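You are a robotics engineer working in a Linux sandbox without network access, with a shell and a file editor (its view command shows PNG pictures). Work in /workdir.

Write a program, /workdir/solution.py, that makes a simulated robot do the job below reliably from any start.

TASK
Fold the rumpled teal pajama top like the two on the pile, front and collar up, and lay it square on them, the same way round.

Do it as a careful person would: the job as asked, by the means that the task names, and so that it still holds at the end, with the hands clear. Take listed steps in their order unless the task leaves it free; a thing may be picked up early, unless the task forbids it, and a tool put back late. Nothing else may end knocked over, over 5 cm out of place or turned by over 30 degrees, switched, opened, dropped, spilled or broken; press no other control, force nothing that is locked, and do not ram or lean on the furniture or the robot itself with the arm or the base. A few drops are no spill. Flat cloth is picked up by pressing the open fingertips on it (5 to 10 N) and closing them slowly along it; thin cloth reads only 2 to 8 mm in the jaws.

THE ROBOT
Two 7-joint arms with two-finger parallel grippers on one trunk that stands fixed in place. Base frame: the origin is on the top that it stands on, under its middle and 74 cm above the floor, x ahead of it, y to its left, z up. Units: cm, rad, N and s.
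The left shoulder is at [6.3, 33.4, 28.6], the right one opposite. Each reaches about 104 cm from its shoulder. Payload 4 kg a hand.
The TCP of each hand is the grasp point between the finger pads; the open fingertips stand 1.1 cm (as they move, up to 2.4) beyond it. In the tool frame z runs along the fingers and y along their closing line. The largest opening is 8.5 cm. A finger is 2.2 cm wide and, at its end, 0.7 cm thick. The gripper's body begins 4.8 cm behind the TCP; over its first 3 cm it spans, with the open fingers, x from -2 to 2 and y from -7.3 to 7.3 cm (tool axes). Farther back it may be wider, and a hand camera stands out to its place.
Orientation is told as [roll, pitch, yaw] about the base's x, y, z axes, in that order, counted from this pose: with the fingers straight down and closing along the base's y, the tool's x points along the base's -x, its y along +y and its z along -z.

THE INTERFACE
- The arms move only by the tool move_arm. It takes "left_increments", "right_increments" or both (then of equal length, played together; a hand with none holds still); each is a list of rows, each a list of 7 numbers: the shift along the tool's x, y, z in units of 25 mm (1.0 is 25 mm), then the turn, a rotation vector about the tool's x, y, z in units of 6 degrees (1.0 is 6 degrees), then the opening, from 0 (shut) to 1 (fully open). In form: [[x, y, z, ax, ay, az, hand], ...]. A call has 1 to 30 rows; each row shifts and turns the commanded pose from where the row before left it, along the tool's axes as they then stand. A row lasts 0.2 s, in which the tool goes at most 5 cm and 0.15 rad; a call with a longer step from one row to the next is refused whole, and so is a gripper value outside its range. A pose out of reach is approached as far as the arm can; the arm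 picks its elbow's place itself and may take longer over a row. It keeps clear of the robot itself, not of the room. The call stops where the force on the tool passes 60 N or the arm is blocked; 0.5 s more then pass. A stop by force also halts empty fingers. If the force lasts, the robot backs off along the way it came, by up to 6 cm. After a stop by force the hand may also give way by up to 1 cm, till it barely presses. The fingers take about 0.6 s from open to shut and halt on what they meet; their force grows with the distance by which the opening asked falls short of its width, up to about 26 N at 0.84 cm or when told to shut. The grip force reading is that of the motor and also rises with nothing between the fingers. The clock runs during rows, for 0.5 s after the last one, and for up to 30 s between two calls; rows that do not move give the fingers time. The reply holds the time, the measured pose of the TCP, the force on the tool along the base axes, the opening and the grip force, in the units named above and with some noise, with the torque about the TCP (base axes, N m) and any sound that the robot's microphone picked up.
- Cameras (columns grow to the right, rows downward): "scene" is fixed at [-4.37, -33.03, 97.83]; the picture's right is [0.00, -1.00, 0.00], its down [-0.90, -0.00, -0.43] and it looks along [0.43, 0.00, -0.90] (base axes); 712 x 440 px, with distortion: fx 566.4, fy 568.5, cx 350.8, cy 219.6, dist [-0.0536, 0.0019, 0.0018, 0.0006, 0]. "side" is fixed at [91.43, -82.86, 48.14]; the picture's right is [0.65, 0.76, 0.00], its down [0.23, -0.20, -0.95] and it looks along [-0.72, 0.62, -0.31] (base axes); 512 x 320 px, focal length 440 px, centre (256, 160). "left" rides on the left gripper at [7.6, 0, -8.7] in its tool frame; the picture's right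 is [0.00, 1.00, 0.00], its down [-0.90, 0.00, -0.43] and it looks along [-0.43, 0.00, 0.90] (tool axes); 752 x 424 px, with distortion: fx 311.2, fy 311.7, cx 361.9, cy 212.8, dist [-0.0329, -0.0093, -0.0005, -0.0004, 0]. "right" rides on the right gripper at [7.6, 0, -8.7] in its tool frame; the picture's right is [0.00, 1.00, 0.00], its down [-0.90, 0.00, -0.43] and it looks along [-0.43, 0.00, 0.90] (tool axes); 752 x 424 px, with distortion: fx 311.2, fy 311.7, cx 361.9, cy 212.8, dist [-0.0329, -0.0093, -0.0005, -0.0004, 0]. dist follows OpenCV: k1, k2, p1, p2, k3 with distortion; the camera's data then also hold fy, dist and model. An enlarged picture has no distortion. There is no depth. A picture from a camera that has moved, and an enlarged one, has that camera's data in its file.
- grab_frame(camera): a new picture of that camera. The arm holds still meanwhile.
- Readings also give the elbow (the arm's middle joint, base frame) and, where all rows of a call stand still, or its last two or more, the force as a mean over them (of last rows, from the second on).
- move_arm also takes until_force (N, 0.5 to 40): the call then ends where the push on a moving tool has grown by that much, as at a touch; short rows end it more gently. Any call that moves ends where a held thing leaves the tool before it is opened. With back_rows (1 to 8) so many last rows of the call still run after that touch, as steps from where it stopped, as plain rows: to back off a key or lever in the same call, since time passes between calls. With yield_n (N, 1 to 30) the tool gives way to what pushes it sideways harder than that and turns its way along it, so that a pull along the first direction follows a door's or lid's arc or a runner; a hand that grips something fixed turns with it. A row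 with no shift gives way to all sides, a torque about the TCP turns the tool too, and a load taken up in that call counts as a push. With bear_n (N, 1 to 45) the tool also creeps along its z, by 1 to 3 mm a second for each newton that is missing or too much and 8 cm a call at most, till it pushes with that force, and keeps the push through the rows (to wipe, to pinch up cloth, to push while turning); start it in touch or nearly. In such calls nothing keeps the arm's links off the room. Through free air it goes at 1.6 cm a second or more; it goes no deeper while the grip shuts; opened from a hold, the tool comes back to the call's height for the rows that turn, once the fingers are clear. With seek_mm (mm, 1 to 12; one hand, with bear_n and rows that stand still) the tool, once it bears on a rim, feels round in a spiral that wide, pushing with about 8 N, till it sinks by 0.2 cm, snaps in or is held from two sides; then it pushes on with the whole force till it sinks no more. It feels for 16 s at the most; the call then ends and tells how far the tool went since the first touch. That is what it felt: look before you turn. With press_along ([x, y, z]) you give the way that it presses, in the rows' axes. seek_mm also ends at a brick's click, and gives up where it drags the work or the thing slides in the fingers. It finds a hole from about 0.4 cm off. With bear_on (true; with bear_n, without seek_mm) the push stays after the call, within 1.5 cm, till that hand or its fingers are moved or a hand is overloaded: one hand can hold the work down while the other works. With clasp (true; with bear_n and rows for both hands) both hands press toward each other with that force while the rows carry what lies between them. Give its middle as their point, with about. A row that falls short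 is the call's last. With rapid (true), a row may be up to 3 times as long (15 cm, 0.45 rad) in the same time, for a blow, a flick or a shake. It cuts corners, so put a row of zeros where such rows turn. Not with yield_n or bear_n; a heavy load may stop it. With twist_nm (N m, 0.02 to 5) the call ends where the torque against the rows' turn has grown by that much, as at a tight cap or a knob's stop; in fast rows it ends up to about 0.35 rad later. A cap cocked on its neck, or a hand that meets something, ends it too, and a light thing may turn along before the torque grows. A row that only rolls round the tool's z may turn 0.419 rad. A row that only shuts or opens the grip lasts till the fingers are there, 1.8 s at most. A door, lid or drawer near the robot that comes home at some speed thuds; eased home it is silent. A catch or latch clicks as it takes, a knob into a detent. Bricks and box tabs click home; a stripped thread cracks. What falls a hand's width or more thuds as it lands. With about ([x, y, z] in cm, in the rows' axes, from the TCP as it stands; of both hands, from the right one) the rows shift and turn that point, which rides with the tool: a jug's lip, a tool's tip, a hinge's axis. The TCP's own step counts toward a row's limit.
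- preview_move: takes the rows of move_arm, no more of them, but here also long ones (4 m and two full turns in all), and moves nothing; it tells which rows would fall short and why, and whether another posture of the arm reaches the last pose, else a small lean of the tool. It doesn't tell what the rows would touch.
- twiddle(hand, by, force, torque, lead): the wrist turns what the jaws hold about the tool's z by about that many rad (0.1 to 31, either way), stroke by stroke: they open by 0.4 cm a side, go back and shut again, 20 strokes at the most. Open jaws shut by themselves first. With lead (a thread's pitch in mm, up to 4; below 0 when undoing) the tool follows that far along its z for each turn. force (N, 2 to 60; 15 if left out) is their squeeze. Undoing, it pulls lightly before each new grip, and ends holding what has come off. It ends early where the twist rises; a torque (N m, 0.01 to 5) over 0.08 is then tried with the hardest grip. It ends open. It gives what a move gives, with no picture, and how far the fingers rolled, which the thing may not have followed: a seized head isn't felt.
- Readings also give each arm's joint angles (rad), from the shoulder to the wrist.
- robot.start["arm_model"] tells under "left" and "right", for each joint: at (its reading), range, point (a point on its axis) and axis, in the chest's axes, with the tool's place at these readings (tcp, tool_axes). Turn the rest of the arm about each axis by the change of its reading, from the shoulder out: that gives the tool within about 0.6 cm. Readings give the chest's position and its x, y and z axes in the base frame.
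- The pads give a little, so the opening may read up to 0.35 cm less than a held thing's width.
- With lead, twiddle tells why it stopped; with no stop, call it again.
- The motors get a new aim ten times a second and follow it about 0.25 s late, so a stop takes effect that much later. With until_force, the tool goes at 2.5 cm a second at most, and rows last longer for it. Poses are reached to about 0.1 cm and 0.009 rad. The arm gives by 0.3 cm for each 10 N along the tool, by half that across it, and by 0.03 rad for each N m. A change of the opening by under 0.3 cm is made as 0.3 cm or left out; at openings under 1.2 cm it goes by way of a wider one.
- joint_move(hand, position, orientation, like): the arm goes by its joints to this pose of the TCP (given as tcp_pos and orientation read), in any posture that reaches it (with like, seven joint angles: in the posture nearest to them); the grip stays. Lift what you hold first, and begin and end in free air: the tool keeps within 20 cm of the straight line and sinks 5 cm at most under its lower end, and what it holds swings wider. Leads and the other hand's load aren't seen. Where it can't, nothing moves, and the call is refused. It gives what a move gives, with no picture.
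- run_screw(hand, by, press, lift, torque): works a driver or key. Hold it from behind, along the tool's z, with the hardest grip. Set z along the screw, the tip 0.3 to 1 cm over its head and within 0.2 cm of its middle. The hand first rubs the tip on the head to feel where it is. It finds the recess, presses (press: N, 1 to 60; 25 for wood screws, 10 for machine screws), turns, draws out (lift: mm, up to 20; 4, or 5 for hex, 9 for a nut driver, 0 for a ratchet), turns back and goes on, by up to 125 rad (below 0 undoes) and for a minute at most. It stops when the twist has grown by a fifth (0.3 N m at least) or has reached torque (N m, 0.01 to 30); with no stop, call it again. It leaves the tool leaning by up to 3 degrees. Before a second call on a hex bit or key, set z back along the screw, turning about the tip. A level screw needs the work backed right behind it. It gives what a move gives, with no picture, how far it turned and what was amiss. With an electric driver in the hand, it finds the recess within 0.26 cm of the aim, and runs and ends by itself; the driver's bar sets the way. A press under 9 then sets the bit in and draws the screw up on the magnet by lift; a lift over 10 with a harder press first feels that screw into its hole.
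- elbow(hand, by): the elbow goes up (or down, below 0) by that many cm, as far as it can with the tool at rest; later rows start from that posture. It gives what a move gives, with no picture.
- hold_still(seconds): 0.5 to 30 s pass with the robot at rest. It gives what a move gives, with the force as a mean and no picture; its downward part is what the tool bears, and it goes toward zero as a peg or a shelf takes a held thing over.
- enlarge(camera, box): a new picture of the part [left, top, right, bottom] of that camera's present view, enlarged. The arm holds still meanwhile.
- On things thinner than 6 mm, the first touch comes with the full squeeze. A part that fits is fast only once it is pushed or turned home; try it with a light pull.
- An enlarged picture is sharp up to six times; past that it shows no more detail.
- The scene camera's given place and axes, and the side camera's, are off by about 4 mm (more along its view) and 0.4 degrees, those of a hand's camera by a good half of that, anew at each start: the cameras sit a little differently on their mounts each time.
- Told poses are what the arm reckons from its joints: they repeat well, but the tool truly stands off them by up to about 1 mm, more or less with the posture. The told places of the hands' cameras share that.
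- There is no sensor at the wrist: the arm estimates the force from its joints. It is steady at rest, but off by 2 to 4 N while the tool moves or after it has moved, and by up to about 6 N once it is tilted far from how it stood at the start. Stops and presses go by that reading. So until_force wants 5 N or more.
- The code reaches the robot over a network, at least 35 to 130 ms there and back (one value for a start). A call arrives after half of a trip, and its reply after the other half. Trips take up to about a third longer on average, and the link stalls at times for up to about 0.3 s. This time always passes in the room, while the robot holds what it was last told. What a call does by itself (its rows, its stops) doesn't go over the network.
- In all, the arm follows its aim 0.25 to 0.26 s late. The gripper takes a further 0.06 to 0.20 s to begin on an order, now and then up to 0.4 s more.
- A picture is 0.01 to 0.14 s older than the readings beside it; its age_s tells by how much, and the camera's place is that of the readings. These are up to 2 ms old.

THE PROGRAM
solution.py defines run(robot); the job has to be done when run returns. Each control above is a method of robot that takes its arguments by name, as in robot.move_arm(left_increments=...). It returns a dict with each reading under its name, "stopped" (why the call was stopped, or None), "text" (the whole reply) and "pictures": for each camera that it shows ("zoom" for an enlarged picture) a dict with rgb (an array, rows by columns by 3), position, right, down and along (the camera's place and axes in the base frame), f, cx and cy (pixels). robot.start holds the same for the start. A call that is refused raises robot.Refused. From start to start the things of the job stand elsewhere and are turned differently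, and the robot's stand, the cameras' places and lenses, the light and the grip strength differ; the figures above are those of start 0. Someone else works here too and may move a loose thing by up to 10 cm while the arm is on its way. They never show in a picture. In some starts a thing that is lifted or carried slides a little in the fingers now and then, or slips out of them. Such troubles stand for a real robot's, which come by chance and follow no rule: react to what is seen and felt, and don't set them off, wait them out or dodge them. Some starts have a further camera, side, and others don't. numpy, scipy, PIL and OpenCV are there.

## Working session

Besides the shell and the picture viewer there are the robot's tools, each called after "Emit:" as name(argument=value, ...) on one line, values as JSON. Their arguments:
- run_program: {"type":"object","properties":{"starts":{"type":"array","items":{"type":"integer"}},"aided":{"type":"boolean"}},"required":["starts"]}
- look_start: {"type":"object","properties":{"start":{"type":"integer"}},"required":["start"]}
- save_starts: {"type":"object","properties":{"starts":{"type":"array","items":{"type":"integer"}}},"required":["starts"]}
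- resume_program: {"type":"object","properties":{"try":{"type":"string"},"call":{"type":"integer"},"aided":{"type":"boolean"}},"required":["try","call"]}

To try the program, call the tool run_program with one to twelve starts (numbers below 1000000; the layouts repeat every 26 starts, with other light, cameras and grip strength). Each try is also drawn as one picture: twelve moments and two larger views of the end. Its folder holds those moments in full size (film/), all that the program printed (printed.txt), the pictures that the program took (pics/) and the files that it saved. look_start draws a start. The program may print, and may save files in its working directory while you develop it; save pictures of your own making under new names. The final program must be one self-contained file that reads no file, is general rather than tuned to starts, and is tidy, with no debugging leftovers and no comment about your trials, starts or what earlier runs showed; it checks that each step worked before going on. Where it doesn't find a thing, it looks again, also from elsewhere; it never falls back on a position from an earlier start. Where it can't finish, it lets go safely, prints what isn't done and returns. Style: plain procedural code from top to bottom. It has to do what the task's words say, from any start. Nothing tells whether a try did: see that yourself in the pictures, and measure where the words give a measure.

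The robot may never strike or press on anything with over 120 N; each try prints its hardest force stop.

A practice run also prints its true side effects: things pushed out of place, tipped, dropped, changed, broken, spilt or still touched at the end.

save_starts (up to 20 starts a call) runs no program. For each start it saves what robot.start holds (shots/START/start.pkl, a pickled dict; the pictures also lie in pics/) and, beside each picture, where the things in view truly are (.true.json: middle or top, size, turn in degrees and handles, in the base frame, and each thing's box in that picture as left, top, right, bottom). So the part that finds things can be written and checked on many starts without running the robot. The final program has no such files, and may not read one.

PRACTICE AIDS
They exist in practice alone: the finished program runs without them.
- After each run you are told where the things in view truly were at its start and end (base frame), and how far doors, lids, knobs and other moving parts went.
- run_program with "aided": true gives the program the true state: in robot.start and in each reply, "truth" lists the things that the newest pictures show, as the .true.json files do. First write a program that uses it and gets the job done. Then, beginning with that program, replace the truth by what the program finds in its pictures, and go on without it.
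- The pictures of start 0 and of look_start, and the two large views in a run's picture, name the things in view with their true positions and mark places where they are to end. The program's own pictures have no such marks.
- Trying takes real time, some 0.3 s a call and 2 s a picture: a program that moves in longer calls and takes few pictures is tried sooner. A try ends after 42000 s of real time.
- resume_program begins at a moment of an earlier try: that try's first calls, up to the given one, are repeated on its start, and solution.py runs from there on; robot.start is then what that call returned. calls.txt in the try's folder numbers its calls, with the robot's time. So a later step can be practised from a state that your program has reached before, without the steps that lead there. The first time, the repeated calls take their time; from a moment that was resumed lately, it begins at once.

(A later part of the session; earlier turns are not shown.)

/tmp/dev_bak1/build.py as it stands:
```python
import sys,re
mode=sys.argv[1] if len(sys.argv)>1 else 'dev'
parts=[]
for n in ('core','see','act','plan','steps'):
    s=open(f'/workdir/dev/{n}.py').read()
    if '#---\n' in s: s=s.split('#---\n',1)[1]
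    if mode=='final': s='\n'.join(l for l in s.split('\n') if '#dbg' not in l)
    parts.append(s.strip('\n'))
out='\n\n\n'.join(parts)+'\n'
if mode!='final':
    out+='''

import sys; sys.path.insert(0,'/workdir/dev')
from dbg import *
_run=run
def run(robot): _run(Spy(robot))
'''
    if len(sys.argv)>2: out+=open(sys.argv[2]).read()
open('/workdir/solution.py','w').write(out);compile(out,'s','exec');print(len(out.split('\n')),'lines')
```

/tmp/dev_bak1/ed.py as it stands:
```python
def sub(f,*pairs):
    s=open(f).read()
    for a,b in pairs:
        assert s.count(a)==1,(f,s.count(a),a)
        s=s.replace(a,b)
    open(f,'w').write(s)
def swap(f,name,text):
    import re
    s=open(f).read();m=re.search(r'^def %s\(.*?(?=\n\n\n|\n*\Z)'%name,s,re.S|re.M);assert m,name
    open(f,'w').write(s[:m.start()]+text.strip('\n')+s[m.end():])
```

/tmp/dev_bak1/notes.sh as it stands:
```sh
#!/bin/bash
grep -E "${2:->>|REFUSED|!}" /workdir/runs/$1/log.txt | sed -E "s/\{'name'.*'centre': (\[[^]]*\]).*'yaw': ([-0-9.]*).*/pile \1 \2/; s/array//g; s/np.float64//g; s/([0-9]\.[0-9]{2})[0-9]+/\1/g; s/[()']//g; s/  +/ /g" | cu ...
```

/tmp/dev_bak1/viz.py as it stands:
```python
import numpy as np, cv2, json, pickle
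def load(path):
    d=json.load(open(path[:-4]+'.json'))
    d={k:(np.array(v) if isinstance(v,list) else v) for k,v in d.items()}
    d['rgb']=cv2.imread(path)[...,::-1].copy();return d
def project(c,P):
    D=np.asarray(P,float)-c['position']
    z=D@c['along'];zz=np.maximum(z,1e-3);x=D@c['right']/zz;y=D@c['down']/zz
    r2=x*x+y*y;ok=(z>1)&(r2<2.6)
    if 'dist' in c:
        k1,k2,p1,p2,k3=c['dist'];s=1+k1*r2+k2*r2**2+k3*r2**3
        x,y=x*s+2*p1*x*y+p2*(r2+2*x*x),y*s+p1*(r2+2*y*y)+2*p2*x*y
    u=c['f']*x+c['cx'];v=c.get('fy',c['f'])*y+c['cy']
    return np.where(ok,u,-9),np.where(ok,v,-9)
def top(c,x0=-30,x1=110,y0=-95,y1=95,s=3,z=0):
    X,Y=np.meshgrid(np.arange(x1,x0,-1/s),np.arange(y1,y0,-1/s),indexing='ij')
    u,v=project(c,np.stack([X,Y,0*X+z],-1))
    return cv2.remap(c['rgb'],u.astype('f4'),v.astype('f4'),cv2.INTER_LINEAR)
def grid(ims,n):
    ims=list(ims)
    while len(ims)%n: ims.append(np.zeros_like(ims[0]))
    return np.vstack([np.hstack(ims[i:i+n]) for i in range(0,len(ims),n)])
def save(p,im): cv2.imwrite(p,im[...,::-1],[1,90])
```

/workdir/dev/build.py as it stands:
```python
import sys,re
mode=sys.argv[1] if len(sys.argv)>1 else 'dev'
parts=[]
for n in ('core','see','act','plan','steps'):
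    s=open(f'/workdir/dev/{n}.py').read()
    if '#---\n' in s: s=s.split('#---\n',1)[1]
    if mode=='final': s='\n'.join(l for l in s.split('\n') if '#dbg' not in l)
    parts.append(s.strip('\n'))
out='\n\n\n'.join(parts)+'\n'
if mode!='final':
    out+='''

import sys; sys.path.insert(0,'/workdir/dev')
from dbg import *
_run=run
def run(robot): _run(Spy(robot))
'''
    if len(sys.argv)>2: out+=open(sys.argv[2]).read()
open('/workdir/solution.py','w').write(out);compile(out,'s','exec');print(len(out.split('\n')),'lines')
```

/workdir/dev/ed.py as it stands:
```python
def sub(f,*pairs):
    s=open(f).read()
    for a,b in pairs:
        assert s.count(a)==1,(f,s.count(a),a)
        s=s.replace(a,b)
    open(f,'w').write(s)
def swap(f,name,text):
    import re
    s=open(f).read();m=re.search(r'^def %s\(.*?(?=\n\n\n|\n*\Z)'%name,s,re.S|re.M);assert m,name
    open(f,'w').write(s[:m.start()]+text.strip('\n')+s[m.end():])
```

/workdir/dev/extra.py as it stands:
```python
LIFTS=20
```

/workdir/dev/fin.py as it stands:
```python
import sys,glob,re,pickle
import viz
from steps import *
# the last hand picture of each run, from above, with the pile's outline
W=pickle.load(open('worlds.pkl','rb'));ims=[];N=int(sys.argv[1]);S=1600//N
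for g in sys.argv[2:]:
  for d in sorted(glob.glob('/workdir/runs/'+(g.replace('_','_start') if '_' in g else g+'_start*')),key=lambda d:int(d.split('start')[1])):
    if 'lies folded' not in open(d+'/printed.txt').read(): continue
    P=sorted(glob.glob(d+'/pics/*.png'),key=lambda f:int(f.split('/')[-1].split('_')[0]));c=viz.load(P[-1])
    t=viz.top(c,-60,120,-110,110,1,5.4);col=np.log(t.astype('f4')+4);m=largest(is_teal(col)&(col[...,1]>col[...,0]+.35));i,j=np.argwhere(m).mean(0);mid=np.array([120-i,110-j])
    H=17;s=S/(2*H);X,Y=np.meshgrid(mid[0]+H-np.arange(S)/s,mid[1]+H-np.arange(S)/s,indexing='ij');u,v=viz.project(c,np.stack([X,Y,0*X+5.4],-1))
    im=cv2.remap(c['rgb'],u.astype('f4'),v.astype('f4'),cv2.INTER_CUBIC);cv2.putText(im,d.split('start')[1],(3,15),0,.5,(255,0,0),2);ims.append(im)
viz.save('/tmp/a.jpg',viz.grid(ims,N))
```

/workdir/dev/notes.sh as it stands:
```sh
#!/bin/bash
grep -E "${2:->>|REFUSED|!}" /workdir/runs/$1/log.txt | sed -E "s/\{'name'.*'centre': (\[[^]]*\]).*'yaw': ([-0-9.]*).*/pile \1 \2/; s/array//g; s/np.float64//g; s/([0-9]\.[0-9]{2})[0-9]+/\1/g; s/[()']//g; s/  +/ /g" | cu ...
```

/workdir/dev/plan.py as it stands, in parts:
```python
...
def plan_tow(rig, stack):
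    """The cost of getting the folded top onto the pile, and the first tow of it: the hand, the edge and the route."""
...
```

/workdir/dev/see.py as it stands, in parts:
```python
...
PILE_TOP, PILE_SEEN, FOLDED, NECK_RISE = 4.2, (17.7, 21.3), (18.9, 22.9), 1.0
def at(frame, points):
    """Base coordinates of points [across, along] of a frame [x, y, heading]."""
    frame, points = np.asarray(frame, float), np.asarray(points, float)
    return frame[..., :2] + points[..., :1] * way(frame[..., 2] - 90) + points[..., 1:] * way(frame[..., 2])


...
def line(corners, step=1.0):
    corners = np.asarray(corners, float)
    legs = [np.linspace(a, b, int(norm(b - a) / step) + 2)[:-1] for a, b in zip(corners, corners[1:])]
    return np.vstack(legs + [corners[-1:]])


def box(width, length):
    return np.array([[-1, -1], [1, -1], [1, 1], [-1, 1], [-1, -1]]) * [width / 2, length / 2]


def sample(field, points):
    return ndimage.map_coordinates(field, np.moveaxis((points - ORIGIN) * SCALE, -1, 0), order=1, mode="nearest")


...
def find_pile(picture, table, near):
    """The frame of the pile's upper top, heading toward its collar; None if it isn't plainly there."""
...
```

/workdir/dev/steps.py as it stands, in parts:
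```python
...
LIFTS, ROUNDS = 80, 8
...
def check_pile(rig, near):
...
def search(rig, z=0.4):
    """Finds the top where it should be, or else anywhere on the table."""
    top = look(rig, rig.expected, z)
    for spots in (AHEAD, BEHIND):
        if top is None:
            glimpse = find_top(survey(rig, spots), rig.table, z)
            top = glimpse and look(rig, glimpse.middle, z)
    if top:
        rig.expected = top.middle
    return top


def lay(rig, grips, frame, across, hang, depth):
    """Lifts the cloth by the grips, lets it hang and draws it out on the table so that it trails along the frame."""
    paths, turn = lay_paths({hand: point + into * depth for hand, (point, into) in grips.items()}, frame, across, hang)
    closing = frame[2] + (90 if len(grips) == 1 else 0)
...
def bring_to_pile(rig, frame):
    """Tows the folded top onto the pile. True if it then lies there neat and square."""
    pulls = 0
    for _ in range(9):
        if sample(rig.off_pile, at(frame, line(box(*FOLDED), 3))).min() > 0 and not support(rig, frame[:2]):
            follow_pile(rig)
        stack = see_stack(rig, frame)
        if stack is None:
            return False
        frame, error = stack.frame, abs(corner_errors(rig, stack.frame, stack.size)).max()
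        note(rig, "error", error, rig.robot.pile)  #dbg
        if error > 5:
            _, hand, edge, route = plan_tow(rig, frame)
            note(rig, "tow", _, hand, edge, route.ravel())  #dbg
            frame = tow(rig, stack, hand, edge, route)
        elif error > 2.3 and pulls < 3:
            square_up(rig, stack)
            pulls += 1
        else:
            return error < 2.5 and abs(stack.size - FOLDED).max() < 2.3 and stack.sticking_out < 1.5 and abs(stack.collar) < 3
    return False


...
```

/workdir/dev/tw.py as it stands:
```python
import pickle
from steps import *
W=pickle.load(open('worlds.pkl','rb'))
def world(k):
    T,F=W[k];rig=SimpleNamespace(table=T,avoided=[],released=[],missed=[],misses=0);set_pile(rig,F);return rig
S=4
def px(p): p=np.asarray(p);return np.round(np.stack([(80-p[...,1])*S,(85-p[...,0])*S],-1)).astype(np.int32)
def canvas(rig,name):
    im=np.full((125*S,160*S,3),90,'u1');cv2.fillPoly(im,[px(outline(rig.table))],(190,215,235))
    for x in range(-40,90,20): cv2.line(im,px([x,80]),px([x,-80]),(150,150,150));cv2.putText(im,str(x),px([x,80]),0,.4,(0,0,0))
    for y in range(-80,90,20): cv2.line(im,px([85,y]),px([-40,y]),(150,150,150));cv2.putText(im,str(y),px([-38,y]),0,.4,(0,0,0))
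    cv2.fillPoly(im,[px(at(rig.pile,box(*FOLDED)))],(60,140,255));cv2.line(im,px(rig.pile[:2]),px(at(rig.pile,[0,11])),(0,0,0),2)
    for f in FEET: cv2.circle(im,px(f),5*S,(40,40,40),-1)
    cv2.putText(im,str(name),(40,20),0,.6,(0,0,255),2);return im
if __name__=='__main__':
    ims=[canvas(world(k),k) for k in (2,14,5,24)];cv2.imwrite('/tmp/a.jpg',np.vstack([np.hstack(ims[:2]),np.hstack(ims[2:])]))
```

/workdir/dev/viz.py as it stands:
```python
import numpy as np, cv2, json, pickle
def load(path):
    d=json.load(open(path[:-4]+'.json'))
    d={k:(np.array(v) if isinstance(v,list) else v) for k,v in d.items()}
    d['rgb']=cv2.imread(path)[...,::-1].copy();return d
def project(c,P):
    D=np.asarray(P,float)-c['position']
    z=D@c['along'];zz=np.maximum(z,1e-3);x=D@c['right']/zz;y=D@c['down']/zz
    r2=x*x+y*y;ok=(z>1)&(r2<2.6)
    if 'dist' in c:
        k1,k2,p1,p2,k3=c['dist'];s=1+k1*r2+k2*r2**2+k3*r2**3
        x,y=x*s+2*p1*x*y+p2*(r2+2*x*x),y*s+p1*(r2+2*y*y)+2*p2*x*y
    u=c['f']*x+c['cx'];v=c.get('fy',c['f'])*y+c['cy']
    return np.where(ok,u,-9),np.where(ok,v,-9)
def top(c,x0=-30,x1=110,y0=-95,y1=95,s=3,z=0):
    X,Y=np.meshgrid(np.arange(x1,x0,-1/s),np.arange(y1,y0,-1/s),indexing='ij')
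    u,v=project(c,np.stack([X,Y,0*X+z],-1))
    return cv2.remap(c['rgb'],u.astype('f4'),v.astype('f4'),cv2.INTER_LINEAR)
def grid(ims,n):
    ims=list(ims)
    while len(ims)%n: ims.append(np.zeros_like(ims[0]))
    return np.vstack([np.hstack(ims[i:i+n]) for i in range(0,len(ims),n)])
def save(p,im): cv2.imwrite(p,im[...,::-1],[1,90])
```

```bash
cd /workdir/dev; (time python3 mock.py) 2>&1 | tail -30 & (time python3 t15.py 2 14 5 24) 2>&1 | tail -40; wait
```

```text
>> lay {'right': array([ 61.2, -58.8])} [  58.2   -6.8 -124.5   57. ] [0] 53 turn [-0.5]
== corner None 3.2s 55 rows
>> lay {'left': array([ 26.2, -12.3]), 'right': array([ 66.8, -23.9])} [  61.2  -30.8 -171.5   45. ] [22.25, -22.25] 41 turn [-82.3 -51.9]
== ends True 35.7s 55 rows
>> hem option ('right', 'left') -1 0.0 1.7 [ 22.2  20.2 -57.   42. ]
>> lay {'right': array([ 57.6, -26.5]), 'left': array([66.9, -0.9])} [ 22.2  20.2 -57.   42. ] [13.872, -13.872] 43 turn [-36.6 -36.6]
== hem True 48.5s 48 rows
>> lay {'left': array([39.7, 18.5]), 'right': array([ 24.3, -24.6])} [  61.2  -30.8 -171.5   45. ] [22.25, -22.25] 41 turn [-2.3 57.9]
== sleeves True 32.1s 53 rows
>> side 1 13.6 2.2 20.54 29.49 -20.0
== side True 0.7s 24 rows
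>> side -1 13.5 2.2 18.47 28.13 -14.4
== side True 0.7s 22 rows
== cross True 1.7s 32 rows
[-16.7  -5.6]
== cross True 1.5s 35 rows
[-16.7   2.4]
>> STACK mid [31.6 -7.7] 1.2 [ 31.   -7.3 152.1] [19.1 21.3] out 0.47 on pile [-20.   54.7] 16.08 collar -1.0
== tow [ 84.2 -30.9 136. ] 0.1s 95 rows
>> square 55.18 [  0.2 -10.9]
== sq None 0.0s 32 rows
[ 84.2 -30.9 136. ] [-59.8  17. ]
== snap None 0.1s 2 rows
{'left': array([ 30.4,  62.1,  32. , 230. ,   4.5,   9.6,  11.5]), 'right': array([-11.2, -10.6,  42.4, 307.6,   8.5,  -8.8,  11.5])}

real	2m7.023s
user	0m54.889s
sys	0m0.437s
2 stretch 1 6.5 [20.4 -7.4 18.5 37. ] effort 0.2 rough 1.0 later 0.0 20s
2 stretch -1 5.4 [ 48.6 -17.6 134.5  31. ] effort 0.0 rough 1.8 later 0.0 14s
2 corner left 1.7 [ 10.8 -15.2  64.5  57. ] effort 0.3
2 corner right 1.2 [ 13.2  15.4 -74.5  57. ] effort 0.4
2 work 1 12.4 [  6.   -3.8 -33.   42. ] room 4.4 fold 1.1 lay 0.6 tow 3.4 cross 1.1 12 ('right', -90) 87s
2 work -1 14.2 [ 12.   20.2 -64.5  47. ] room 2.7 fold 3.1 lay 9.5 tow 3.0 cross 1.0 4 ('left', 180) 56s
14 stretch 1 4.0 [ 11.4 -30.8  34.5  45. ] effort 1.9 rough 1.0 later 0.0 22s
14 stretch -1 6.3 [  40.2   -5.  -135.5   31. ] effort 3.8 rough 1.6 later 0.1 15s
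14 corner left 0.7 [ 11.4 -15.2  64.5  57. ] effort 0.3
14 corner right 0.5 [ 32.4 -33.8 110.   57. ] effort 0.5
14 work 1 5.2 [ 10.8  -5.  -44.5  42. ] room 0.8 fold 0.6 lay 1.6 tow 3.3 cross 0.9 8 ('right', -90) 81s
14 work -1 6.7 [ 10.2  -5.6 -44.5  42. ] room 0.7 fold 0.6 lay 4.9 tow 3.3 cross 0.9 8 ('right', -90) 58s
5 stretch 1 1.2 [ 18.6 -33.8  34.5  45. ] effort 0.2 rough 0.8 later 0.0 22s
5 stretch -1 0.8 [  40.8   -9.8 -140.    37. ] effort 0.1 rough 0.6 later 0.1 16s
5 corner left 0.6 [ 25.2 -27.8  85.5  57. ] effort 0.3
5 corner right 0.3 [ 25.2 -54.2  77.   57. ] effort 0.3
5 work 1 3.7 [  8.4  -4.4 -27.   42. ] room 0.5 fold 0.3 lay 0.6 tow 2.9 cross 0.8 8 ('left', -90) 71s
5 work -1 3.5 [  33.6   16.  -103.    42. ] room 0.7 fold 1.6 lay 0.5 tow 0.9 cross 0.6 0 ('right', 180) 58s
24 stretch 1 6.6 [  6.    0.4 -10.   45. ] effort 2.1 rough 3.5 later 0.0 21s
24 stretch -1 5.1 [  46.2   -0.2 -177.    31. ] effort 0.0 rough 2.6 later 0.9 15s
24 corner left 1.0 [ 39.6 -33.2 118.5  49. ] effort 0.3
24 corner right 0.8 [ 39.6 -32.6 118.5  49. ] effort 0.3
24 work 1 5.6 [  7.8  -5.  -38.5  42. ] room 1.1 fold 0.7 lay 1.7 tow 2.8 cross 0.9 8 ('right', -90) 77s
24 work -1 7.1 [  7.8  -5.  -38.5  42. ] room 1.1 fold 0.7 lay 4.7 tow 2.8 cross 0.9 8 ('right', -90) 60s

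real	3m4.323s
user	5m9.163s
sys	0m0.741s
```

View /tmp/a.jpg

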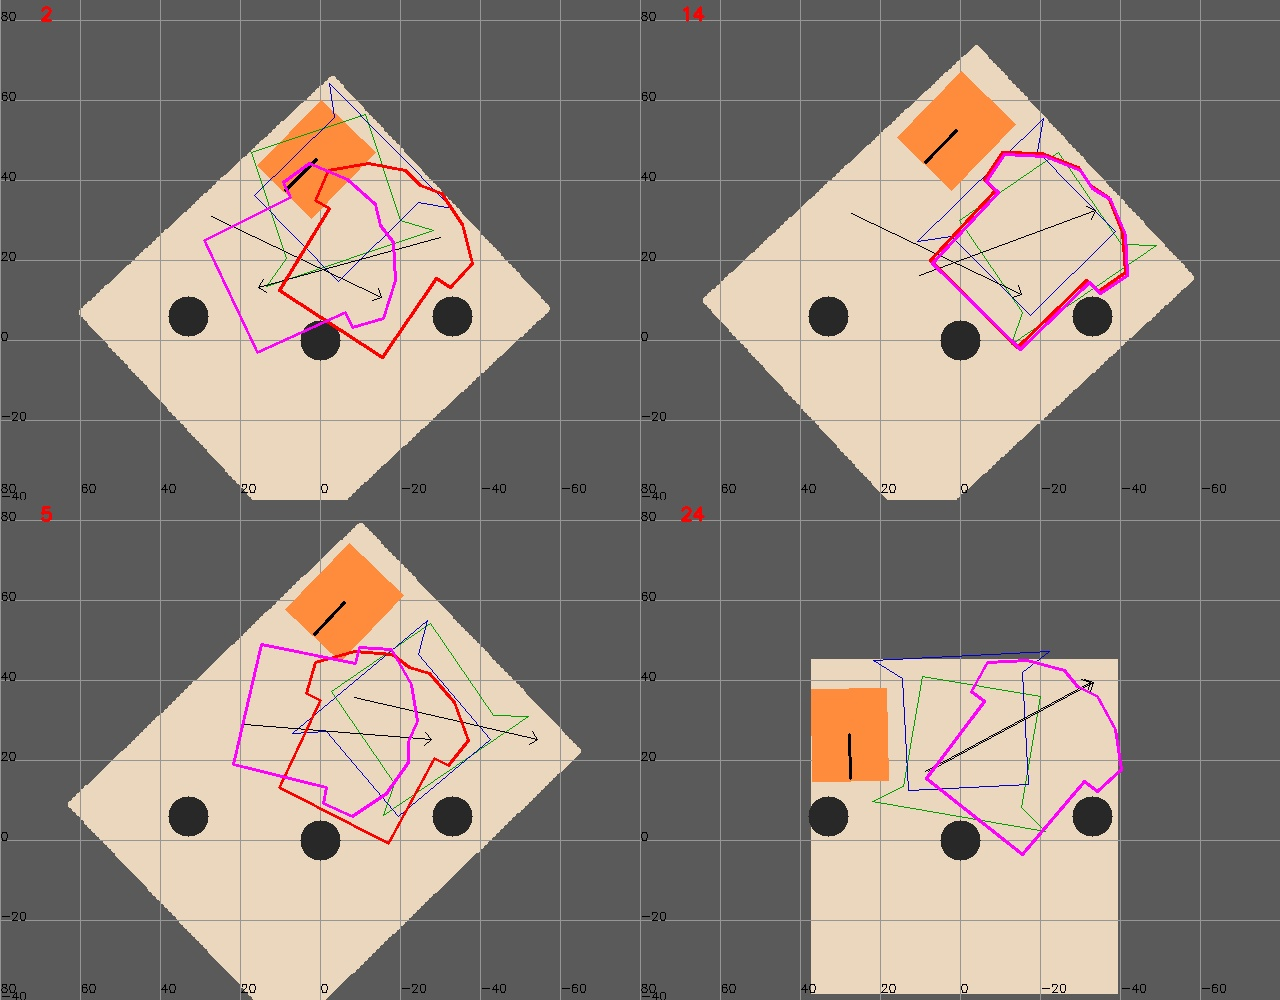

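```bash
cd /workdir/dev; cat tw.py; cat > t16.py <<'E'
from tw import *
np.set_printoptions(suppress=True,linewidth=200,precision=1)
for k,s in ((25,(43.07,28.73,222.6)),(14,(31.45,18.63,138.8))):
    rig=world(k);c,h,e,r=plan_tow(rig,np.array(s));print(k,rig.pile,c,h,e);print(r)
E
python3 t16.py
```

```text
import pickle
from steps import *
W=pickle.load(open('worlds.pkl','rb'))
def world(k):
    T,F=W[k];rig=SimpleNamespace(table=T,avoided=[],released=[],missed=[],misses=0);set_pile(rig,F);return rig
S=4
def px(p): p=np.asarray(p);return np.round(np.stack([(80-p[...,1])*S,(85-p[...,0])*S],-1)).astype(np.int32)
def canvas(rig,name):
    im=np.full((125*S,160*S,3),90,'u1');cv2.fillPoly(im,[px(outline(rig.table))],(190,215,235))
    for x in range(-40,90,20): cv2.line(im,px([x,80]),px([x,-80]),(150,150,150));cv2.putText(im,str(x),px([x,80]),0,.4,(0,0,0))
    for y in range(-80,90,20): cv2.line(im,px([85,y]),px([-40,y]),(150,150,150));cv2.putText(im,str(y),px([-38,y]),0,.4,(0,0,0))
    cv2.fillPoly(im,[px(at(rig.pile,box(*FOLDED)))],(60,140,255));cv2.line(im,px(rig.pile[:2]),px(at(rig.pile,[0,11])),(0,0,0),2)
    for f in FEET: cv2.circle(im,px(f),5*S,(40,40,40),-1)
    cv2.putText(im,str(name),(40,20),0,.6,(0,0,255),2);return im
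if __name__=='__main__':
    ims=[canvas(world(k),k) for k in (2,14,5,24)];cv2.imwrite('/tmp/a.jpg',np.vstack([np.hstack(ims[:2]),np.hstack(ims[2:])]))
25 [ 27.3  45.3 226. ] 2.23960487629647 left -90
[[ 47.5  23.9 132.6]
 [ 47.5  23.9 132.5]
 [ 40.1  32.  132.5]
 [ 40.1  32.  132.5]
 [ 32.7  40.1 132.5]
 [ 32.7  40.1 136. ]
 [ 32.   40.8 136. ]]
14 [ 52.4   1.  136. ] 0.954726168551526 left 180
[[ 26.6  22.9 318.8]
 [ 26.6  22.9 320.8]
 [ 36.8  14.6 320.8]
 [ 36.8  14.6 320.8]
 [ 47.    6.2 320.8]
 [ 47.    6.2 316. ]
 [ 47.7   5.5 316. ]]
```

```bash
cd /workdir/dev; for s in 81 83 84 87 94 95 97; do echo == $s; bash notes.sh 053_start$s 'STACK|error|square' | tail -4 | cut -c1-200; done; ls /workdir/runs/053_start84 | head -50; python3 - <<'E'
import pickle,glob
f=sorted(glob.glob('/workdir/runs/053_start84/p*.pkl'))[-1]
print(pickle.load(open(f,'rb'))[1])
E
```

```text
== 81
>> STACK mid [23.76 -7.99] 1.2 [ 23.27 -7.66 155.18] [18.72 22.27] out 0.6 on pile [-19.34 60.33] 17.8 collar 0.75
>> error 64.04 pile [80.7, -34.4, 3.1] 46.0
>> STACK mid [ 81.83 -33.91] 5.4 [ 81.62 -33.69 133.45] [18.25 21.86] out 1.07 on pile [ 1.02 -0.23] -3.93 collar 0.75
>> error 2.12 pile [80.7, -34.4, 3.1] 46.0
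== 83
>> STACK mid [19.39 13.63] 1.2 [ 18.85 13.51 215.29] [20.69 22.85] out 0.51 on pile [-14.08 42.39] 78.91 collar -1.25
>> error 61.79 pile [59.5, -6.1, 3.1] 46.0
>> STACK mid [59.61 -6.27] 5.4 [ 59.41 -6.04 131.12] [19.73 22.82] out 1.01 on pile [-0.25 -0.46] -5.27 collar -1.0
>> error 1.67 pile [59.5, -6.1, 3.1] 46.0
== 84
>> error 2.54 pile [-12.7, 21.4, 3.1] -179.0
>> square 1.16 [8.8 2.96]
>> STACK mid [-12.02 20.64] 5.4 [-12.1 20.34 -86.61] [17.1 23.84] out 0.86 on pile [-0.59 0.46] 2.18 collar 1.25
>> error 1.95 pile [-12.7, 21.4, 3.1] -179.0
== 87
>> STACK mid [41.95 28.97] 1.2 [ 42.02 29.5 440. ] [19.29 24.7 ] out 0.27 on pile [-13.99 56.01] -11.56 collar 0.75
>> error 58.59 pile [57.7, -26.4, 3.1] 1.0
>> STACK mid [ 57.23 -26.75] 5.4 [ 57.28 -26.38 89.74] [19.01 24.63] out 0.21 on pile [-0.25 -0.26] -1.82 collar 0.25
>> error 1.42 pile [57.7, -26.6, 3.1] 1.0
== 94
>> STACK mid [36.4 38.98] 1.2 [ 36.49 39.71 449.42] [18.68 24.66] out 0.62 on pile [-15.06 60.92] -1.58 collar -0.25
>> error 62.06 pile [52.7, -21.4, 3.1] 1.0
>> STACK mid [ 52.89 -21.64] 5.4 [ 52.97 -21.39 90.2 ] [18.64 24.45] out 0.4 on pile [ 0.36 -0.46] -0.8 collar -0.5
>> error 1.36 pile [52.7, -21.4, 3.1] 1.0
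== 95
>> STACK mid [25.11 4.89] 1.2 [ 24.54 4.67 196.45] [18.71 22.89] out 0.26 on pile [-30.09 62.05] -30.2 collar 0.5
>> error 68.31 pile [45.0, 70.1, 3.1] 136.0
>> STACK mid [45.97 71.24] 5.4 [ 45.65 71.02 -135.45] [18.53 22.93] out 0.95 on pile [ 0.11 -0.68] -2.09 collar -0.75
>> error 1.03 pile [45.0, 70.1, 3.1] 136.0
== 97
>> STACK mid [32.52 18.96] 1.2 [ 32.26 19.26 138.22] [19.63 22.85] out 0.77 on pile [-0.85 26.82] 1.94 collar 0.5
>> error 27.18 pile [52.4, 1.0, 3.1] 46.0
>> STACK mid [52.05 1.55] 5.4 [ 51.85 1.86 135.62] [19.65 23.58] out 1.06 on pile [0.11 0.63] -0.66 collar 0.25
>> error 1.09 pile [52.4, 1.0, 3.1] 46.0
calls.txt
film
film.png
log.txt
p01_left.pkl
p02_left.pkl
p03_left.pkl
p04_right.pkl
p05_right.pkl
p06_right.pkl
p07_left.pkl
p08_right.pkl
p09_right.pkl
p10_left.pkl
p11_left.pkl
p12_left.pkl
p13_right.pkl
p14_left.pkl
p15_left.pkl
p16_right.pkl
p17_right.pkl
p18_right.pkl
p19_right.pkl
p20_right.pkl
p21_right.pkl
p22_right.pkl
p23_right.pkl
p24_left.pkl
p25_right.pkl
p26_left.pkl
p27_right.pkl
p28_left.pkl
p29_right.pkl
p30_left.pkl
p31_left.pkl
p32_left.pkl
p33_left.pkl
p34_left.pkl
p35_left.pkl
p36_left.pkl
p37_left.pkl
p38_left.pkl
p39_left.pkl
p40_right.pkl
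p41_right.pkl
p42_left.pkl
p43_right.pkl
p44_left.pkl
p45_right.pkl
p46_left.pkl
{'name': 'teal pajama top', 'centre': [-11.8, 22.2, 5.6], 'corners': [[-4.9, 33.5, 5.2], [-19.8, 30.8, 5.8], [-21.1, 9.5, 4.6], [-2.9, 10.9, 4.5]], 'top_z': 8.3, 'own_corners': [[-6.7, 16.9, 5.2], [-11.8, 16.0, 5.6], [-14.8, 19.6, 5.1], [-9.0, 18.8, 4.6]], 'lies_open': 0.28, 'neck': [-12.2, 9.4, 4.0]}
```

```bash
cd /workdir/dev; python3 - <<'E'
import pickle,glob
for s in (81,83,84,87,94,95,97):
    fs=sorted(glob.glob(f'/workdir/runs/053_start{s}/p*.pkl'))
    for f in (fs[-2],fs[-1]):
        t=pickle.load(open(f,'rb'))[1];print(s,t['corners'],t['top_z'],t['lies_open'],t['neck'])
E
python3 fin.py 4 053; cat /workdir/runs/053_start84/printed.txt; ls /workdir/runs/053_start84 | tail -5
```

```text
81 [[29.2, -19.8, 1.2], [35.8, -2.8, 0.5], [17.6, 4.5, 2.0], [10.7, -11.2, 2.3]] 3.8 0.27 [14.4, -2.6, 0.2]
81 [[94.5, -35.3, 4.4], [82.2, -20.0, 5.9], [68.5, -32.9, 6.0], [82.0, -47.4, 5.9]] 7.9 0.27 [75.2, -26.0, 4.3]
83 [[33.3, 11.2, 1.7], [23.7, 25.9, 2.0], [7.3, 14.6, 2.0], [17.3, 0.7, 1.5]] 4.8 0.3 [11.2, 5.4, 0.2]
83 [[59.5, -20.2, 7.0], [72.4, -8.8, 5.5], [60.5, 6.6, 7.0], [46.6, -6.2, 5.1]] 8.2 0.29 [51.3, 0.6, 4.8]
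84 [[-4.9, 33.5, 5.1], [-19.4, 31.0, 4.9], [-19.8, 9.3, 5.1], [-2.5, 10.7, 5.0]] 8.4 0.28 [-11.3, 9.4, 3.7]
84 [[-4.9, 33.5, 5.2], [-19.8, 30.8, 5.8], [-21.1, 9.5, 4.6], [-2.9, 10.9, 4.5]] 8.3 0.28 [-12.2, 9.4, 4.0]
87 [[48.9, 16.5, 1.2], [52.4, 38.5, 1.4], [34.8, 41.4, 1.0], [30.4, 19.2, 1.9]] 3.5 0.31 [44.8, 40.8, 0.3]
87 [[48.6, -39.0, 5.4], [66.1, -37.8, 6.7], [66.6, -15.8, 5.5], [47.8, -15.8, 4.9]] 7.7 0.31 [58.2, -14.9, 4.4]
94 [[26.5, 27.7, 2.0], [46.1, 27.8, 1.7], [44.7, 49.8, 0.1], [27.4, 49.8, 0.1]] 3.7 0.31 [35.8, 50.9, 0.2]
94 [[43.8, -33.9, 5.3], [60.4, -33.8, 4.4], [62.2, -11.1, 4.5], [43.2, -11.3, 4.5]] 8.7 0.31 [52.6, -10.4, 4.3]
95 [[32.7, 16.1, 2.7], [12.8, 10.1, 0.6], [16.8, -5.9, 0.2], [37.6, -1.6, 0.9]] 3.9 0.29 [14.3, 0.9, 0.2]
95 [[59.6, 72.1, 5.7], [47.4, 84.6, 6.0], [32.0, 70.6, 4.8], [44.1, 57.3, 5.3]] 7.7 0.29 [38.0, 62.7, 4.3]
97 [[34.8, 4.7, 1.8], [46.5, 19.2, 1.3], [31.4, 33.4, 1.1], [19.3, 19.6, 0.6]] 4.5 0.3 [24.7, 26.5, 0.2]
97 [[54.4, -12.9, 5.2], [65.9, 0.2, 4.7], [52.0, 15.8, 4.1], [38.9, 2.5, 4.8]] 8.3 0.3 [44.2, 9.5, 3.8]
The top lies folded on the pile.
p50_left.pkl
p51_left.pkl
pics
printed.txt
solution.py
```

View /tmp/a.jpg

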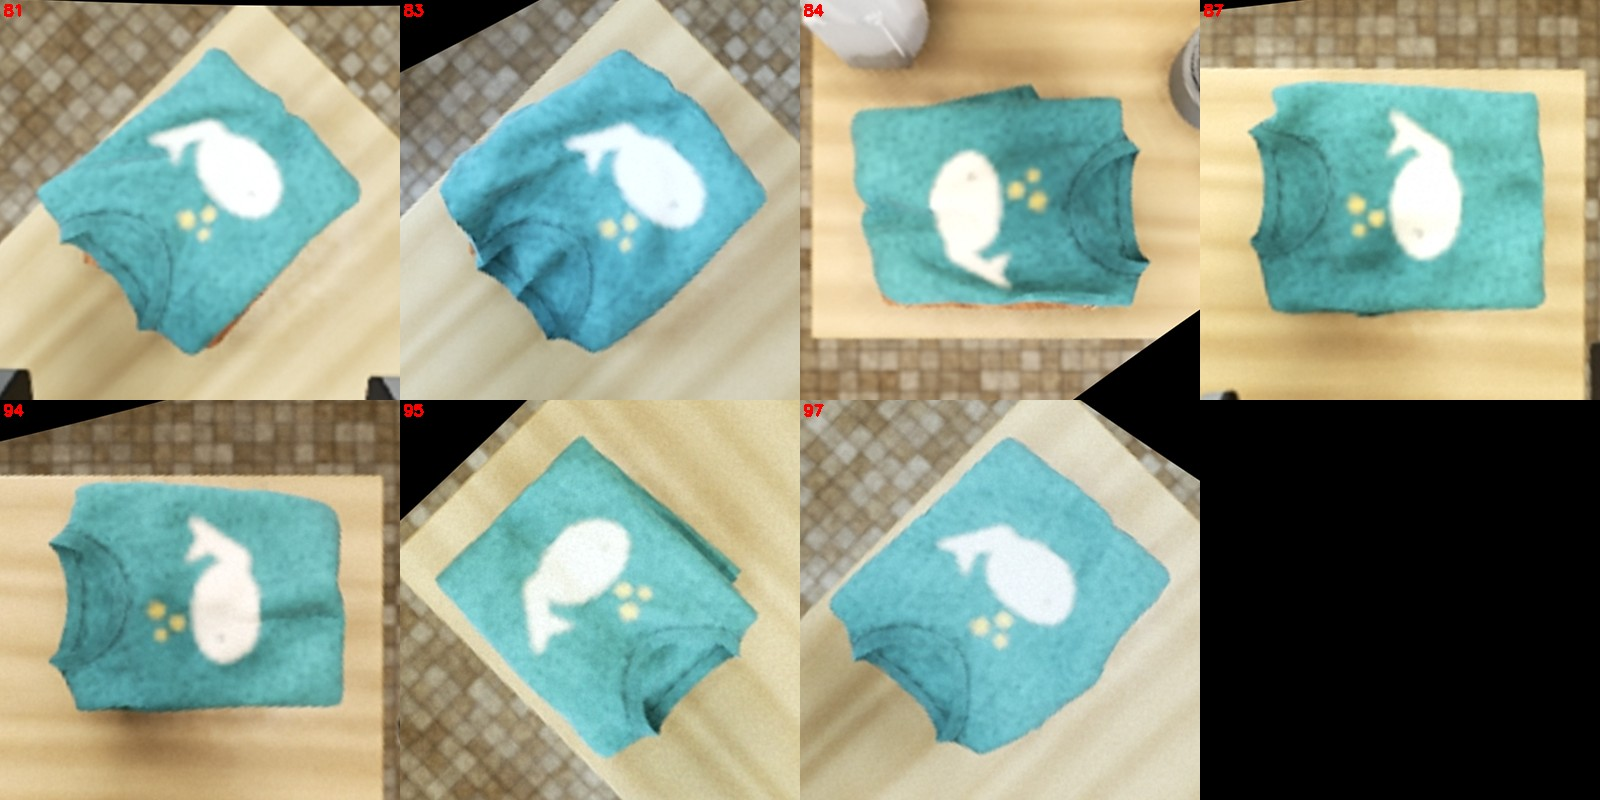

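```bash
cd /workdir/dev; for d in /workdir/runs/*/; do f=$d/log.txt; [ -f $f ] && { n=$(grep -o 'pile \[[-0-9., ]*\] [-0-9.]*$' $f | uniq | tr '\n' ' '); [ -n "$n" ] && echo $(basename $d) $n | cut -c1-200; }; done | tail -50
```

```text
(no output)
```

```bash
cd /workdir/dev; cat notes.sh; for d in /workdir/runs/0[3-5]*/; do f=$d/log.txt; [ -f $f ] && { n=$(bash notes.sh $(basename $d) 'pile|error' | grep -o 'pile \[[-0-9., ]*\] [-0-9.]*$' | uniq | tr '\n' ' '); [ -n "$n" ] && echo $(basename $d) $n | cut -c1-200; }; done | tail -50
```

```text
#!/bin/bash
grep -E "${2:->>|REFUSED|!}" /workdir/runs/$1/log.txt | sed -E "s/\{'name'.*'centre': (\[[^]]*\]).*'yaw': ([-0-9.]*).*/pile \1 \2/; s/array//g; s/np.float64//g; s/([0-9]\.[0-9]{2})[0-9]+/\1/g; s/[()']//g; s/  +/ /g" | cut -c1-200
037_start52 pile [57.7, -26.4, 3.1] 1.0
038_start52 pile [57.7, -26.4, 3.1] 1.0
039_start52 pile [57.7, -26.4, 3.1] 1.0
040_start52 pile [57.7, -26.4, 3.1] 1.0
041_start52 pile [57.7, -26.4, 3.1] 1.0
042_start52 pile [57.7, -26.4, 3.1] 1.0
044_start119 pile [37.9, 70.1, 3.1] 136.0
045_start119 pile [37.9, 70.1, 3.1] 136.0
046_start119 pile [37.9, 70.1, 3.1] 136.0 pile [40.1, 72.4, 3.1] 136.0
047_start119 pile [37.9, 70.1, 3.1] 136.0
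048_start119 pile [37.9, 70.1, 3.1] 136.0
049_start119 pile [37.9, 70.1, 3.1] 136.0
050_start119 pile [37.9, 70.1, 3.1] 136.0
051_start119 pile [37.9, 70.1, 3.1] 136.0
052_start119 pile [37.9, 70.1, 3.1] 136.0
053_start101 pile [46.4, 27.7, 3.1] 91.0
053_start102 pile [26.4, 27.7, 3.1] 91.0
053_start103 pile [27.3, 45.3, 3.1] 136.0
053_start80 pile [45.3, 1.0, 3.1] 46.0
053_start81 pile [80.7, -34.4, 3.1] 46.0
053_start83 pile [59.5, -6.1, 3.1] 46.0
053_start84 pile [-12.7, 21.4, 3.1] -179.0
053_start87 pile [57.7, -26.4, 3.1] 1.0 pile [57.7, -26.6, 3.1] 1.0
053_start92 pile [52.4, 1.0, 3.1] 46.0
053_start94 pile [52.7, -21.4, 3.1] 1.0
053_start95 pile [45.0, 70.1, 3.1] 136.0
053_start97 pile [52.4, 1.0, 3.1] 46.0
```

```bash
cd /workdir/dev; cat > /tmp/e.py <<'E'
from ed import *
sub('steps.py',
('''    if top:
        rig.expected = top.middle
    return top
''','''    if top:
        rig.expected = top.middle
        pile = find_pile(top.picture, rig.table, rig.pile[:2])
        if pile is not None and norm(pile[:2] - rig.pile[:2]) > 2 and sample(top.field, at(pile, line(box(*FOLDED)))).min() > 1:
            check_pile(rig, pile[:2])
    return top
'''),
('''    """Finds the top where it should be, or else anywhere on the table."""''','''    """Finds the top where it should be, or else anywhere on the table. Notes too if the pile shows in another place."""'''),
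('''    """Tows the folded top onto the pile. True if it then lies there neat and square."""
    pulls = 0
''','''    """Tows the folded top onto the pile. True if it then lies there neat and square, with a margin while many lifts are left."""
    pulls, margin = 0, 0.3 if rig.lifts_left > 0.7 * LIFTS else 0
'''),
('elif error > 2.3 and pulls < 3:','elif error > 2.2 and pulls < 3:'),
('return error < 2.5 and abs(stack.size - FOLDED).max() < 2.3 and stack.sticking_out < 1.5 and abs(stack.collar) < 3',
 'return max(error, *abs(stack.size - FOLDED), abs(stack.collar)) < 2.5 - margin and stack.sticking_out < 1.5 - margin'))
E
PYTHONPATH=. python3 /tmp/e.py; echo "LIFTS=24" > extra.py; python3 build.py dev extra.py
```

```text
1299 lines
```

Emit:
run_program(starts=[127,129,118,128,116,123,124,106], aided=true)

```text
start 127: the program ran to its end; ended at 964 s after 324 calls; force stops 0; side effects: none; picture: runs/056_start127/film.png
truly, at the start (base frame, cm): teal pajama top middle [43.5, 2.9, 2.2], its own corners (two of the hem, then the upper outer ends) [[47.8, 6.3, 0.3], [43.2, 2.2, 0.2], [38.9, 8.1, 0.1], [50.5, -7.3, 0.2]], the middle of its top edge [39.9, -1.6, 0.2], 22% lying open; folded pajama top middle [46.4, 27.7, 3.1], turned 91.0 degrees; folded pajama top middle [45.6, 27.6, 1.0], turned 89.0 degrees
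truly, at the end (base frame, cm): teal pajama top middle [47.4, 27.8, 5.4], its own corners (two of the hem, then the upper outer ends) [[41.0, 23.3, 5.1], [41.8, 31.7, 5.8], [42.8, 29.6, 4.7], [42.8, 23.9, 4.9]], the middle of its top edge [35.9, 27.8, 4.3], 30% lying open; folded pajama top middle [46.4, 27.8, 3.1], turned 91.0 degrees; folded pajama top middle [45.6, 27.6, 1.0], turned 89.0 degrees
The top lies folded on the pile.

start 129: the program ran to its end; ended at 1232 s after 368 calls; force stops 0; side effects: none; picture: runs/056_start129/film.png
truly, at the start (base frame, cm): teal pajama top middle [44.4, 25.9, 2.2], its own corners (two of the hem, then the upper outer ends) [[45.2, 31.4, 0.3], [44.7, 25.2, 0.2], [37.5, 26.5, 0.1], [56.5, 23.3, 0.2]], the middle of its top edge [44.9, 20.1, 0.2], 22% lying open; folded pajama top middle [27.3, 45.3, 3.1], turned 136.0 degrees; folded pajama top middle [26.9, 44.7, 1.0], turned 134.0 degrees
truly, at the end (base frame, cm): teal pajama top middle [41.6, 2.9, 0.7], its own corners (two of the hem, then the upper outer ends) [[16.5, -0.9, 0.2], [41.7, -20.3, 1.2], [67.8, -4.1, 0.4], [29.0, 20.4, 0.1]], the middle of its top edge [42.0, -0.8, 0.9], 68% lying open
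Not done: the top could not be spread out, so it is not folded

start 118: the program ran to its end; ended at 1895 s after 584 calls; force stops 0; side effects: none; picture: runs/056_start118/film.png
truly, at the start (base frame, cm): teal pajama top middle [32.1, -13.3, 2.2], its own corners (two of the hem, then the upper outer ends) [[37.5, -14.4, 0.3], [31.4, -13.5, 0.2], [33.1, -6.3, 0.1], [28.9, -25.2, 0.2]], the middle of its top edge [26.3, -13.4, 0.2], 22% lying open; folded pajama top middle [52.4, 1.0, 3.1], turned 46.0 degrees; folded pajama top middle [51.8, 1.4, 1.0], turned 44.0 degrees
truly, at the end (base frame, cm): teal pajama top middle [21.9, 7.8, 1.3], its own corners (two of the hem, then the upper outer ends) [[12.3, -11.7, 0.2], [24.7, -0.6, 0.5], [19.4, 26.6, 0.6], [26.0, 14.6, 3.3]], the middle of its top edge [34.4, 17.5, 0.7], 46% lying open
Not done: the top could not be spread out, so it is not folded

start 128: the program ran to its end; ended at 442 s after 146 calls; force stops 0; side effects: none; picture: runs/056_start128/film.png
truly, at the start (base frame, cm): teal pajama top middle [23.6, -2.2, 2.2], its own corners (two of the hem, then the upper outer ends) [[28.6, 0.3, 0.3], [23.2, -2.8, 0.2], [20.1, 3.9, 0.1], [28.4, -13.5, 0.2]], the middle of its top edge [19.1, -5.9, 0.2], 22% lying open; folded pajama top middle [26.4, 27.7, 3.1], turned 91.0 degrees; folded pajama top middle [25.6, 27.6, 1.0], turned 89.0 degrees
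truly, at the end (base frame, cm): teal pajama top middle [27.6, 26.4, 5.5], its own corners (two of the hem, then the upper outer ends) [[20.9, 21.9, 4.9], [21.4, 28.3, 5.2], [27.5, 31.8, 5.6], [22.2, 19.4, 5.2]], the middle of its top edge [15.7, 25.9, 4.3], 29% lying open; folded pajama top middle [26.4, 27.7, 3.1], turned 91.0 degrees; folded pajama top middle [25.6, 27.6, 1.0], turned 89.0 degrees
The top lies folded on the pile.

start 116: the program ran to its end; ended at 1088 s after 334 calls; force stops 0; side effects: none; picture: runs/056_start116/film.png
truly, at the start (base frame, cm): teal pajama top middle [56.0, 1.4, 2.2], its own corners (two of the hem, then the upper outer ends) [[61.5, 1.5, 0.3], [55.3, 1.0, 0.2], [55.5, 8.4, 0.1], [55.3, -10.9, 0.2]], the middle of its top edge [50.3, 0.0, 0.2], 22% lying open; folded pajama top middle [56.4, 27.7, 3.1], turned 91.0 degrees; folded pajama top middle [55.6, 27.6, 1.0], turned 89.0 degrees
truly, at the end (base frame, cm): teal pajama top middle [56.8, 27.8, 5.4], its own corners (two of the hem, then the upper outer ends) [[49.5, 24.9, 4.9], [51.2, 33.7, 5.2], [52.1, 29.7, 4.6], [52.4, 20.2, 5.5]], the middle of its top edge [45.5, 28.1, 3.3], 27% lying open; folded pajama top middle [57.5, 28.2, 3.1], turned 92.0 degrees; folded pajama top middle [55.3, 27.8, 1.0], turned 90.0 degrees
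The top lies folded on the pile.

start 123: the program ran to its end; ended at 1144 s after 359 calls; force stops 0; side effects: none; picture: runs/056_start123/film.png
truly, at the start (base frame, cm): teal pajama top middle [34.6, -14.2, 2.2], its own corners (two of the hem, then the upper outer ends) [[39.8, -16.3, 0.3], [33.9, -14.3, 0.2], [36.9, -7.6, 0.1], [29.3, -25.3, 0.2]], the middle of its top edge [28.9, -13.3, 0.2], 22% lying open; folded pajama top middle [52.4, 1.0, 3.1], turned 46.0 degrees; folded pajama top middle [51.8, 1.4, 1.0], turned 44.0 degrees
truly, at the end (base frame, cm): teal pajama top middle [21.7, 27.1, 0.4], its own corners (two of the hem, then the upper outer ends) [[23.9, 19.0, 1.0], [0.0, 14.8, 0.4], [30.7, 7.1, 0.4], [23.6, 50.9, -5.5]], the middle of its top edge [38.1, 31.5, 0.2], 60% lying open
Not done: the top could not be spread out, so it is not folded

start 124: the program ran to its end; ended at 892 s after 267 calls; force stops 0; side effects: none; picture: runs/056_start124/film.png
truly, at the start (base frame, cm): teal pajama top middle [51.2, -5.7, 2.2], its own corners (two of the hem, then the upper outer ends) [[56.6, -4.6, 0.3], [50.6, -6.1, 0.2], [49.4, 1.1, 0.1], [52.8, -17.9, 0.2]], the middle of its top edge [45.9, -8.0, 0.2], 22% lying open; folded pajama top middle [56.4, 27.7, 3.1], turned 91.0 degrees; folded pajama top middle [55.6, 27.6, 1.0], turned 89.0 degrees
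truly, at the end (base frame, cm): teal pajama top middle [57.1, 27.2, 5.7], its own corners (two of the hem, then the upper outer ends) [[52.6, 22.9, 5.5], [49.1, 30.0, 5.0], [52.9, 31.0, 5.5], [57.8, 23.0, 6.3]], the middle of its top edge [44.7, 26.8, 4.2], 29% lying open; folded pajama top middle [56.4, 27.7, 3.1], turned 91.0 degrees; folded pajama top middle [55.6, 27.6, 1.0], turned 89.0 degrees
The top lies folded on the pile.

start 106: the program ran to its end; ended at 1313 s after 377 calls; force stops 0; side effects: none; picture: runs/056_start106/film.png
truly, at the start (base frame, cm): teal pajama top middle [29.5, -18.0, 2.2], its own corners (two of the hem, then the upper outer ends) [[34.8, -19.8, 0.3], [28.8, -18.2, 0.2], [31.4, -11.3, 0.1], [24.8, -29.4, 0.2]], the middle of its top edge [23.8, -17.4, 0.2], 22% lying open; folded pajama top middle [45.3, 1.0, 3.1], turned 46.0 degrees; folded pajama top middle [44.7, 1.4, 1.0], turned 44.0 degrees
truly, at the end (base frame, cm): teal pajama top middle [22.1, 3.7, 1.1], its own corners (two of the hem, then the upper outer ends) [[-1.7, 16.0, 0.2], [25.7, 31.1, 1.2], [42.5, 2.8, 4.3], [13.7, -12.3, 0.1]], the middle of its top edge [31.5, -13.4, 0.2], 89% lying open
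Not done: the top could not be spread out, so it is not folded
```

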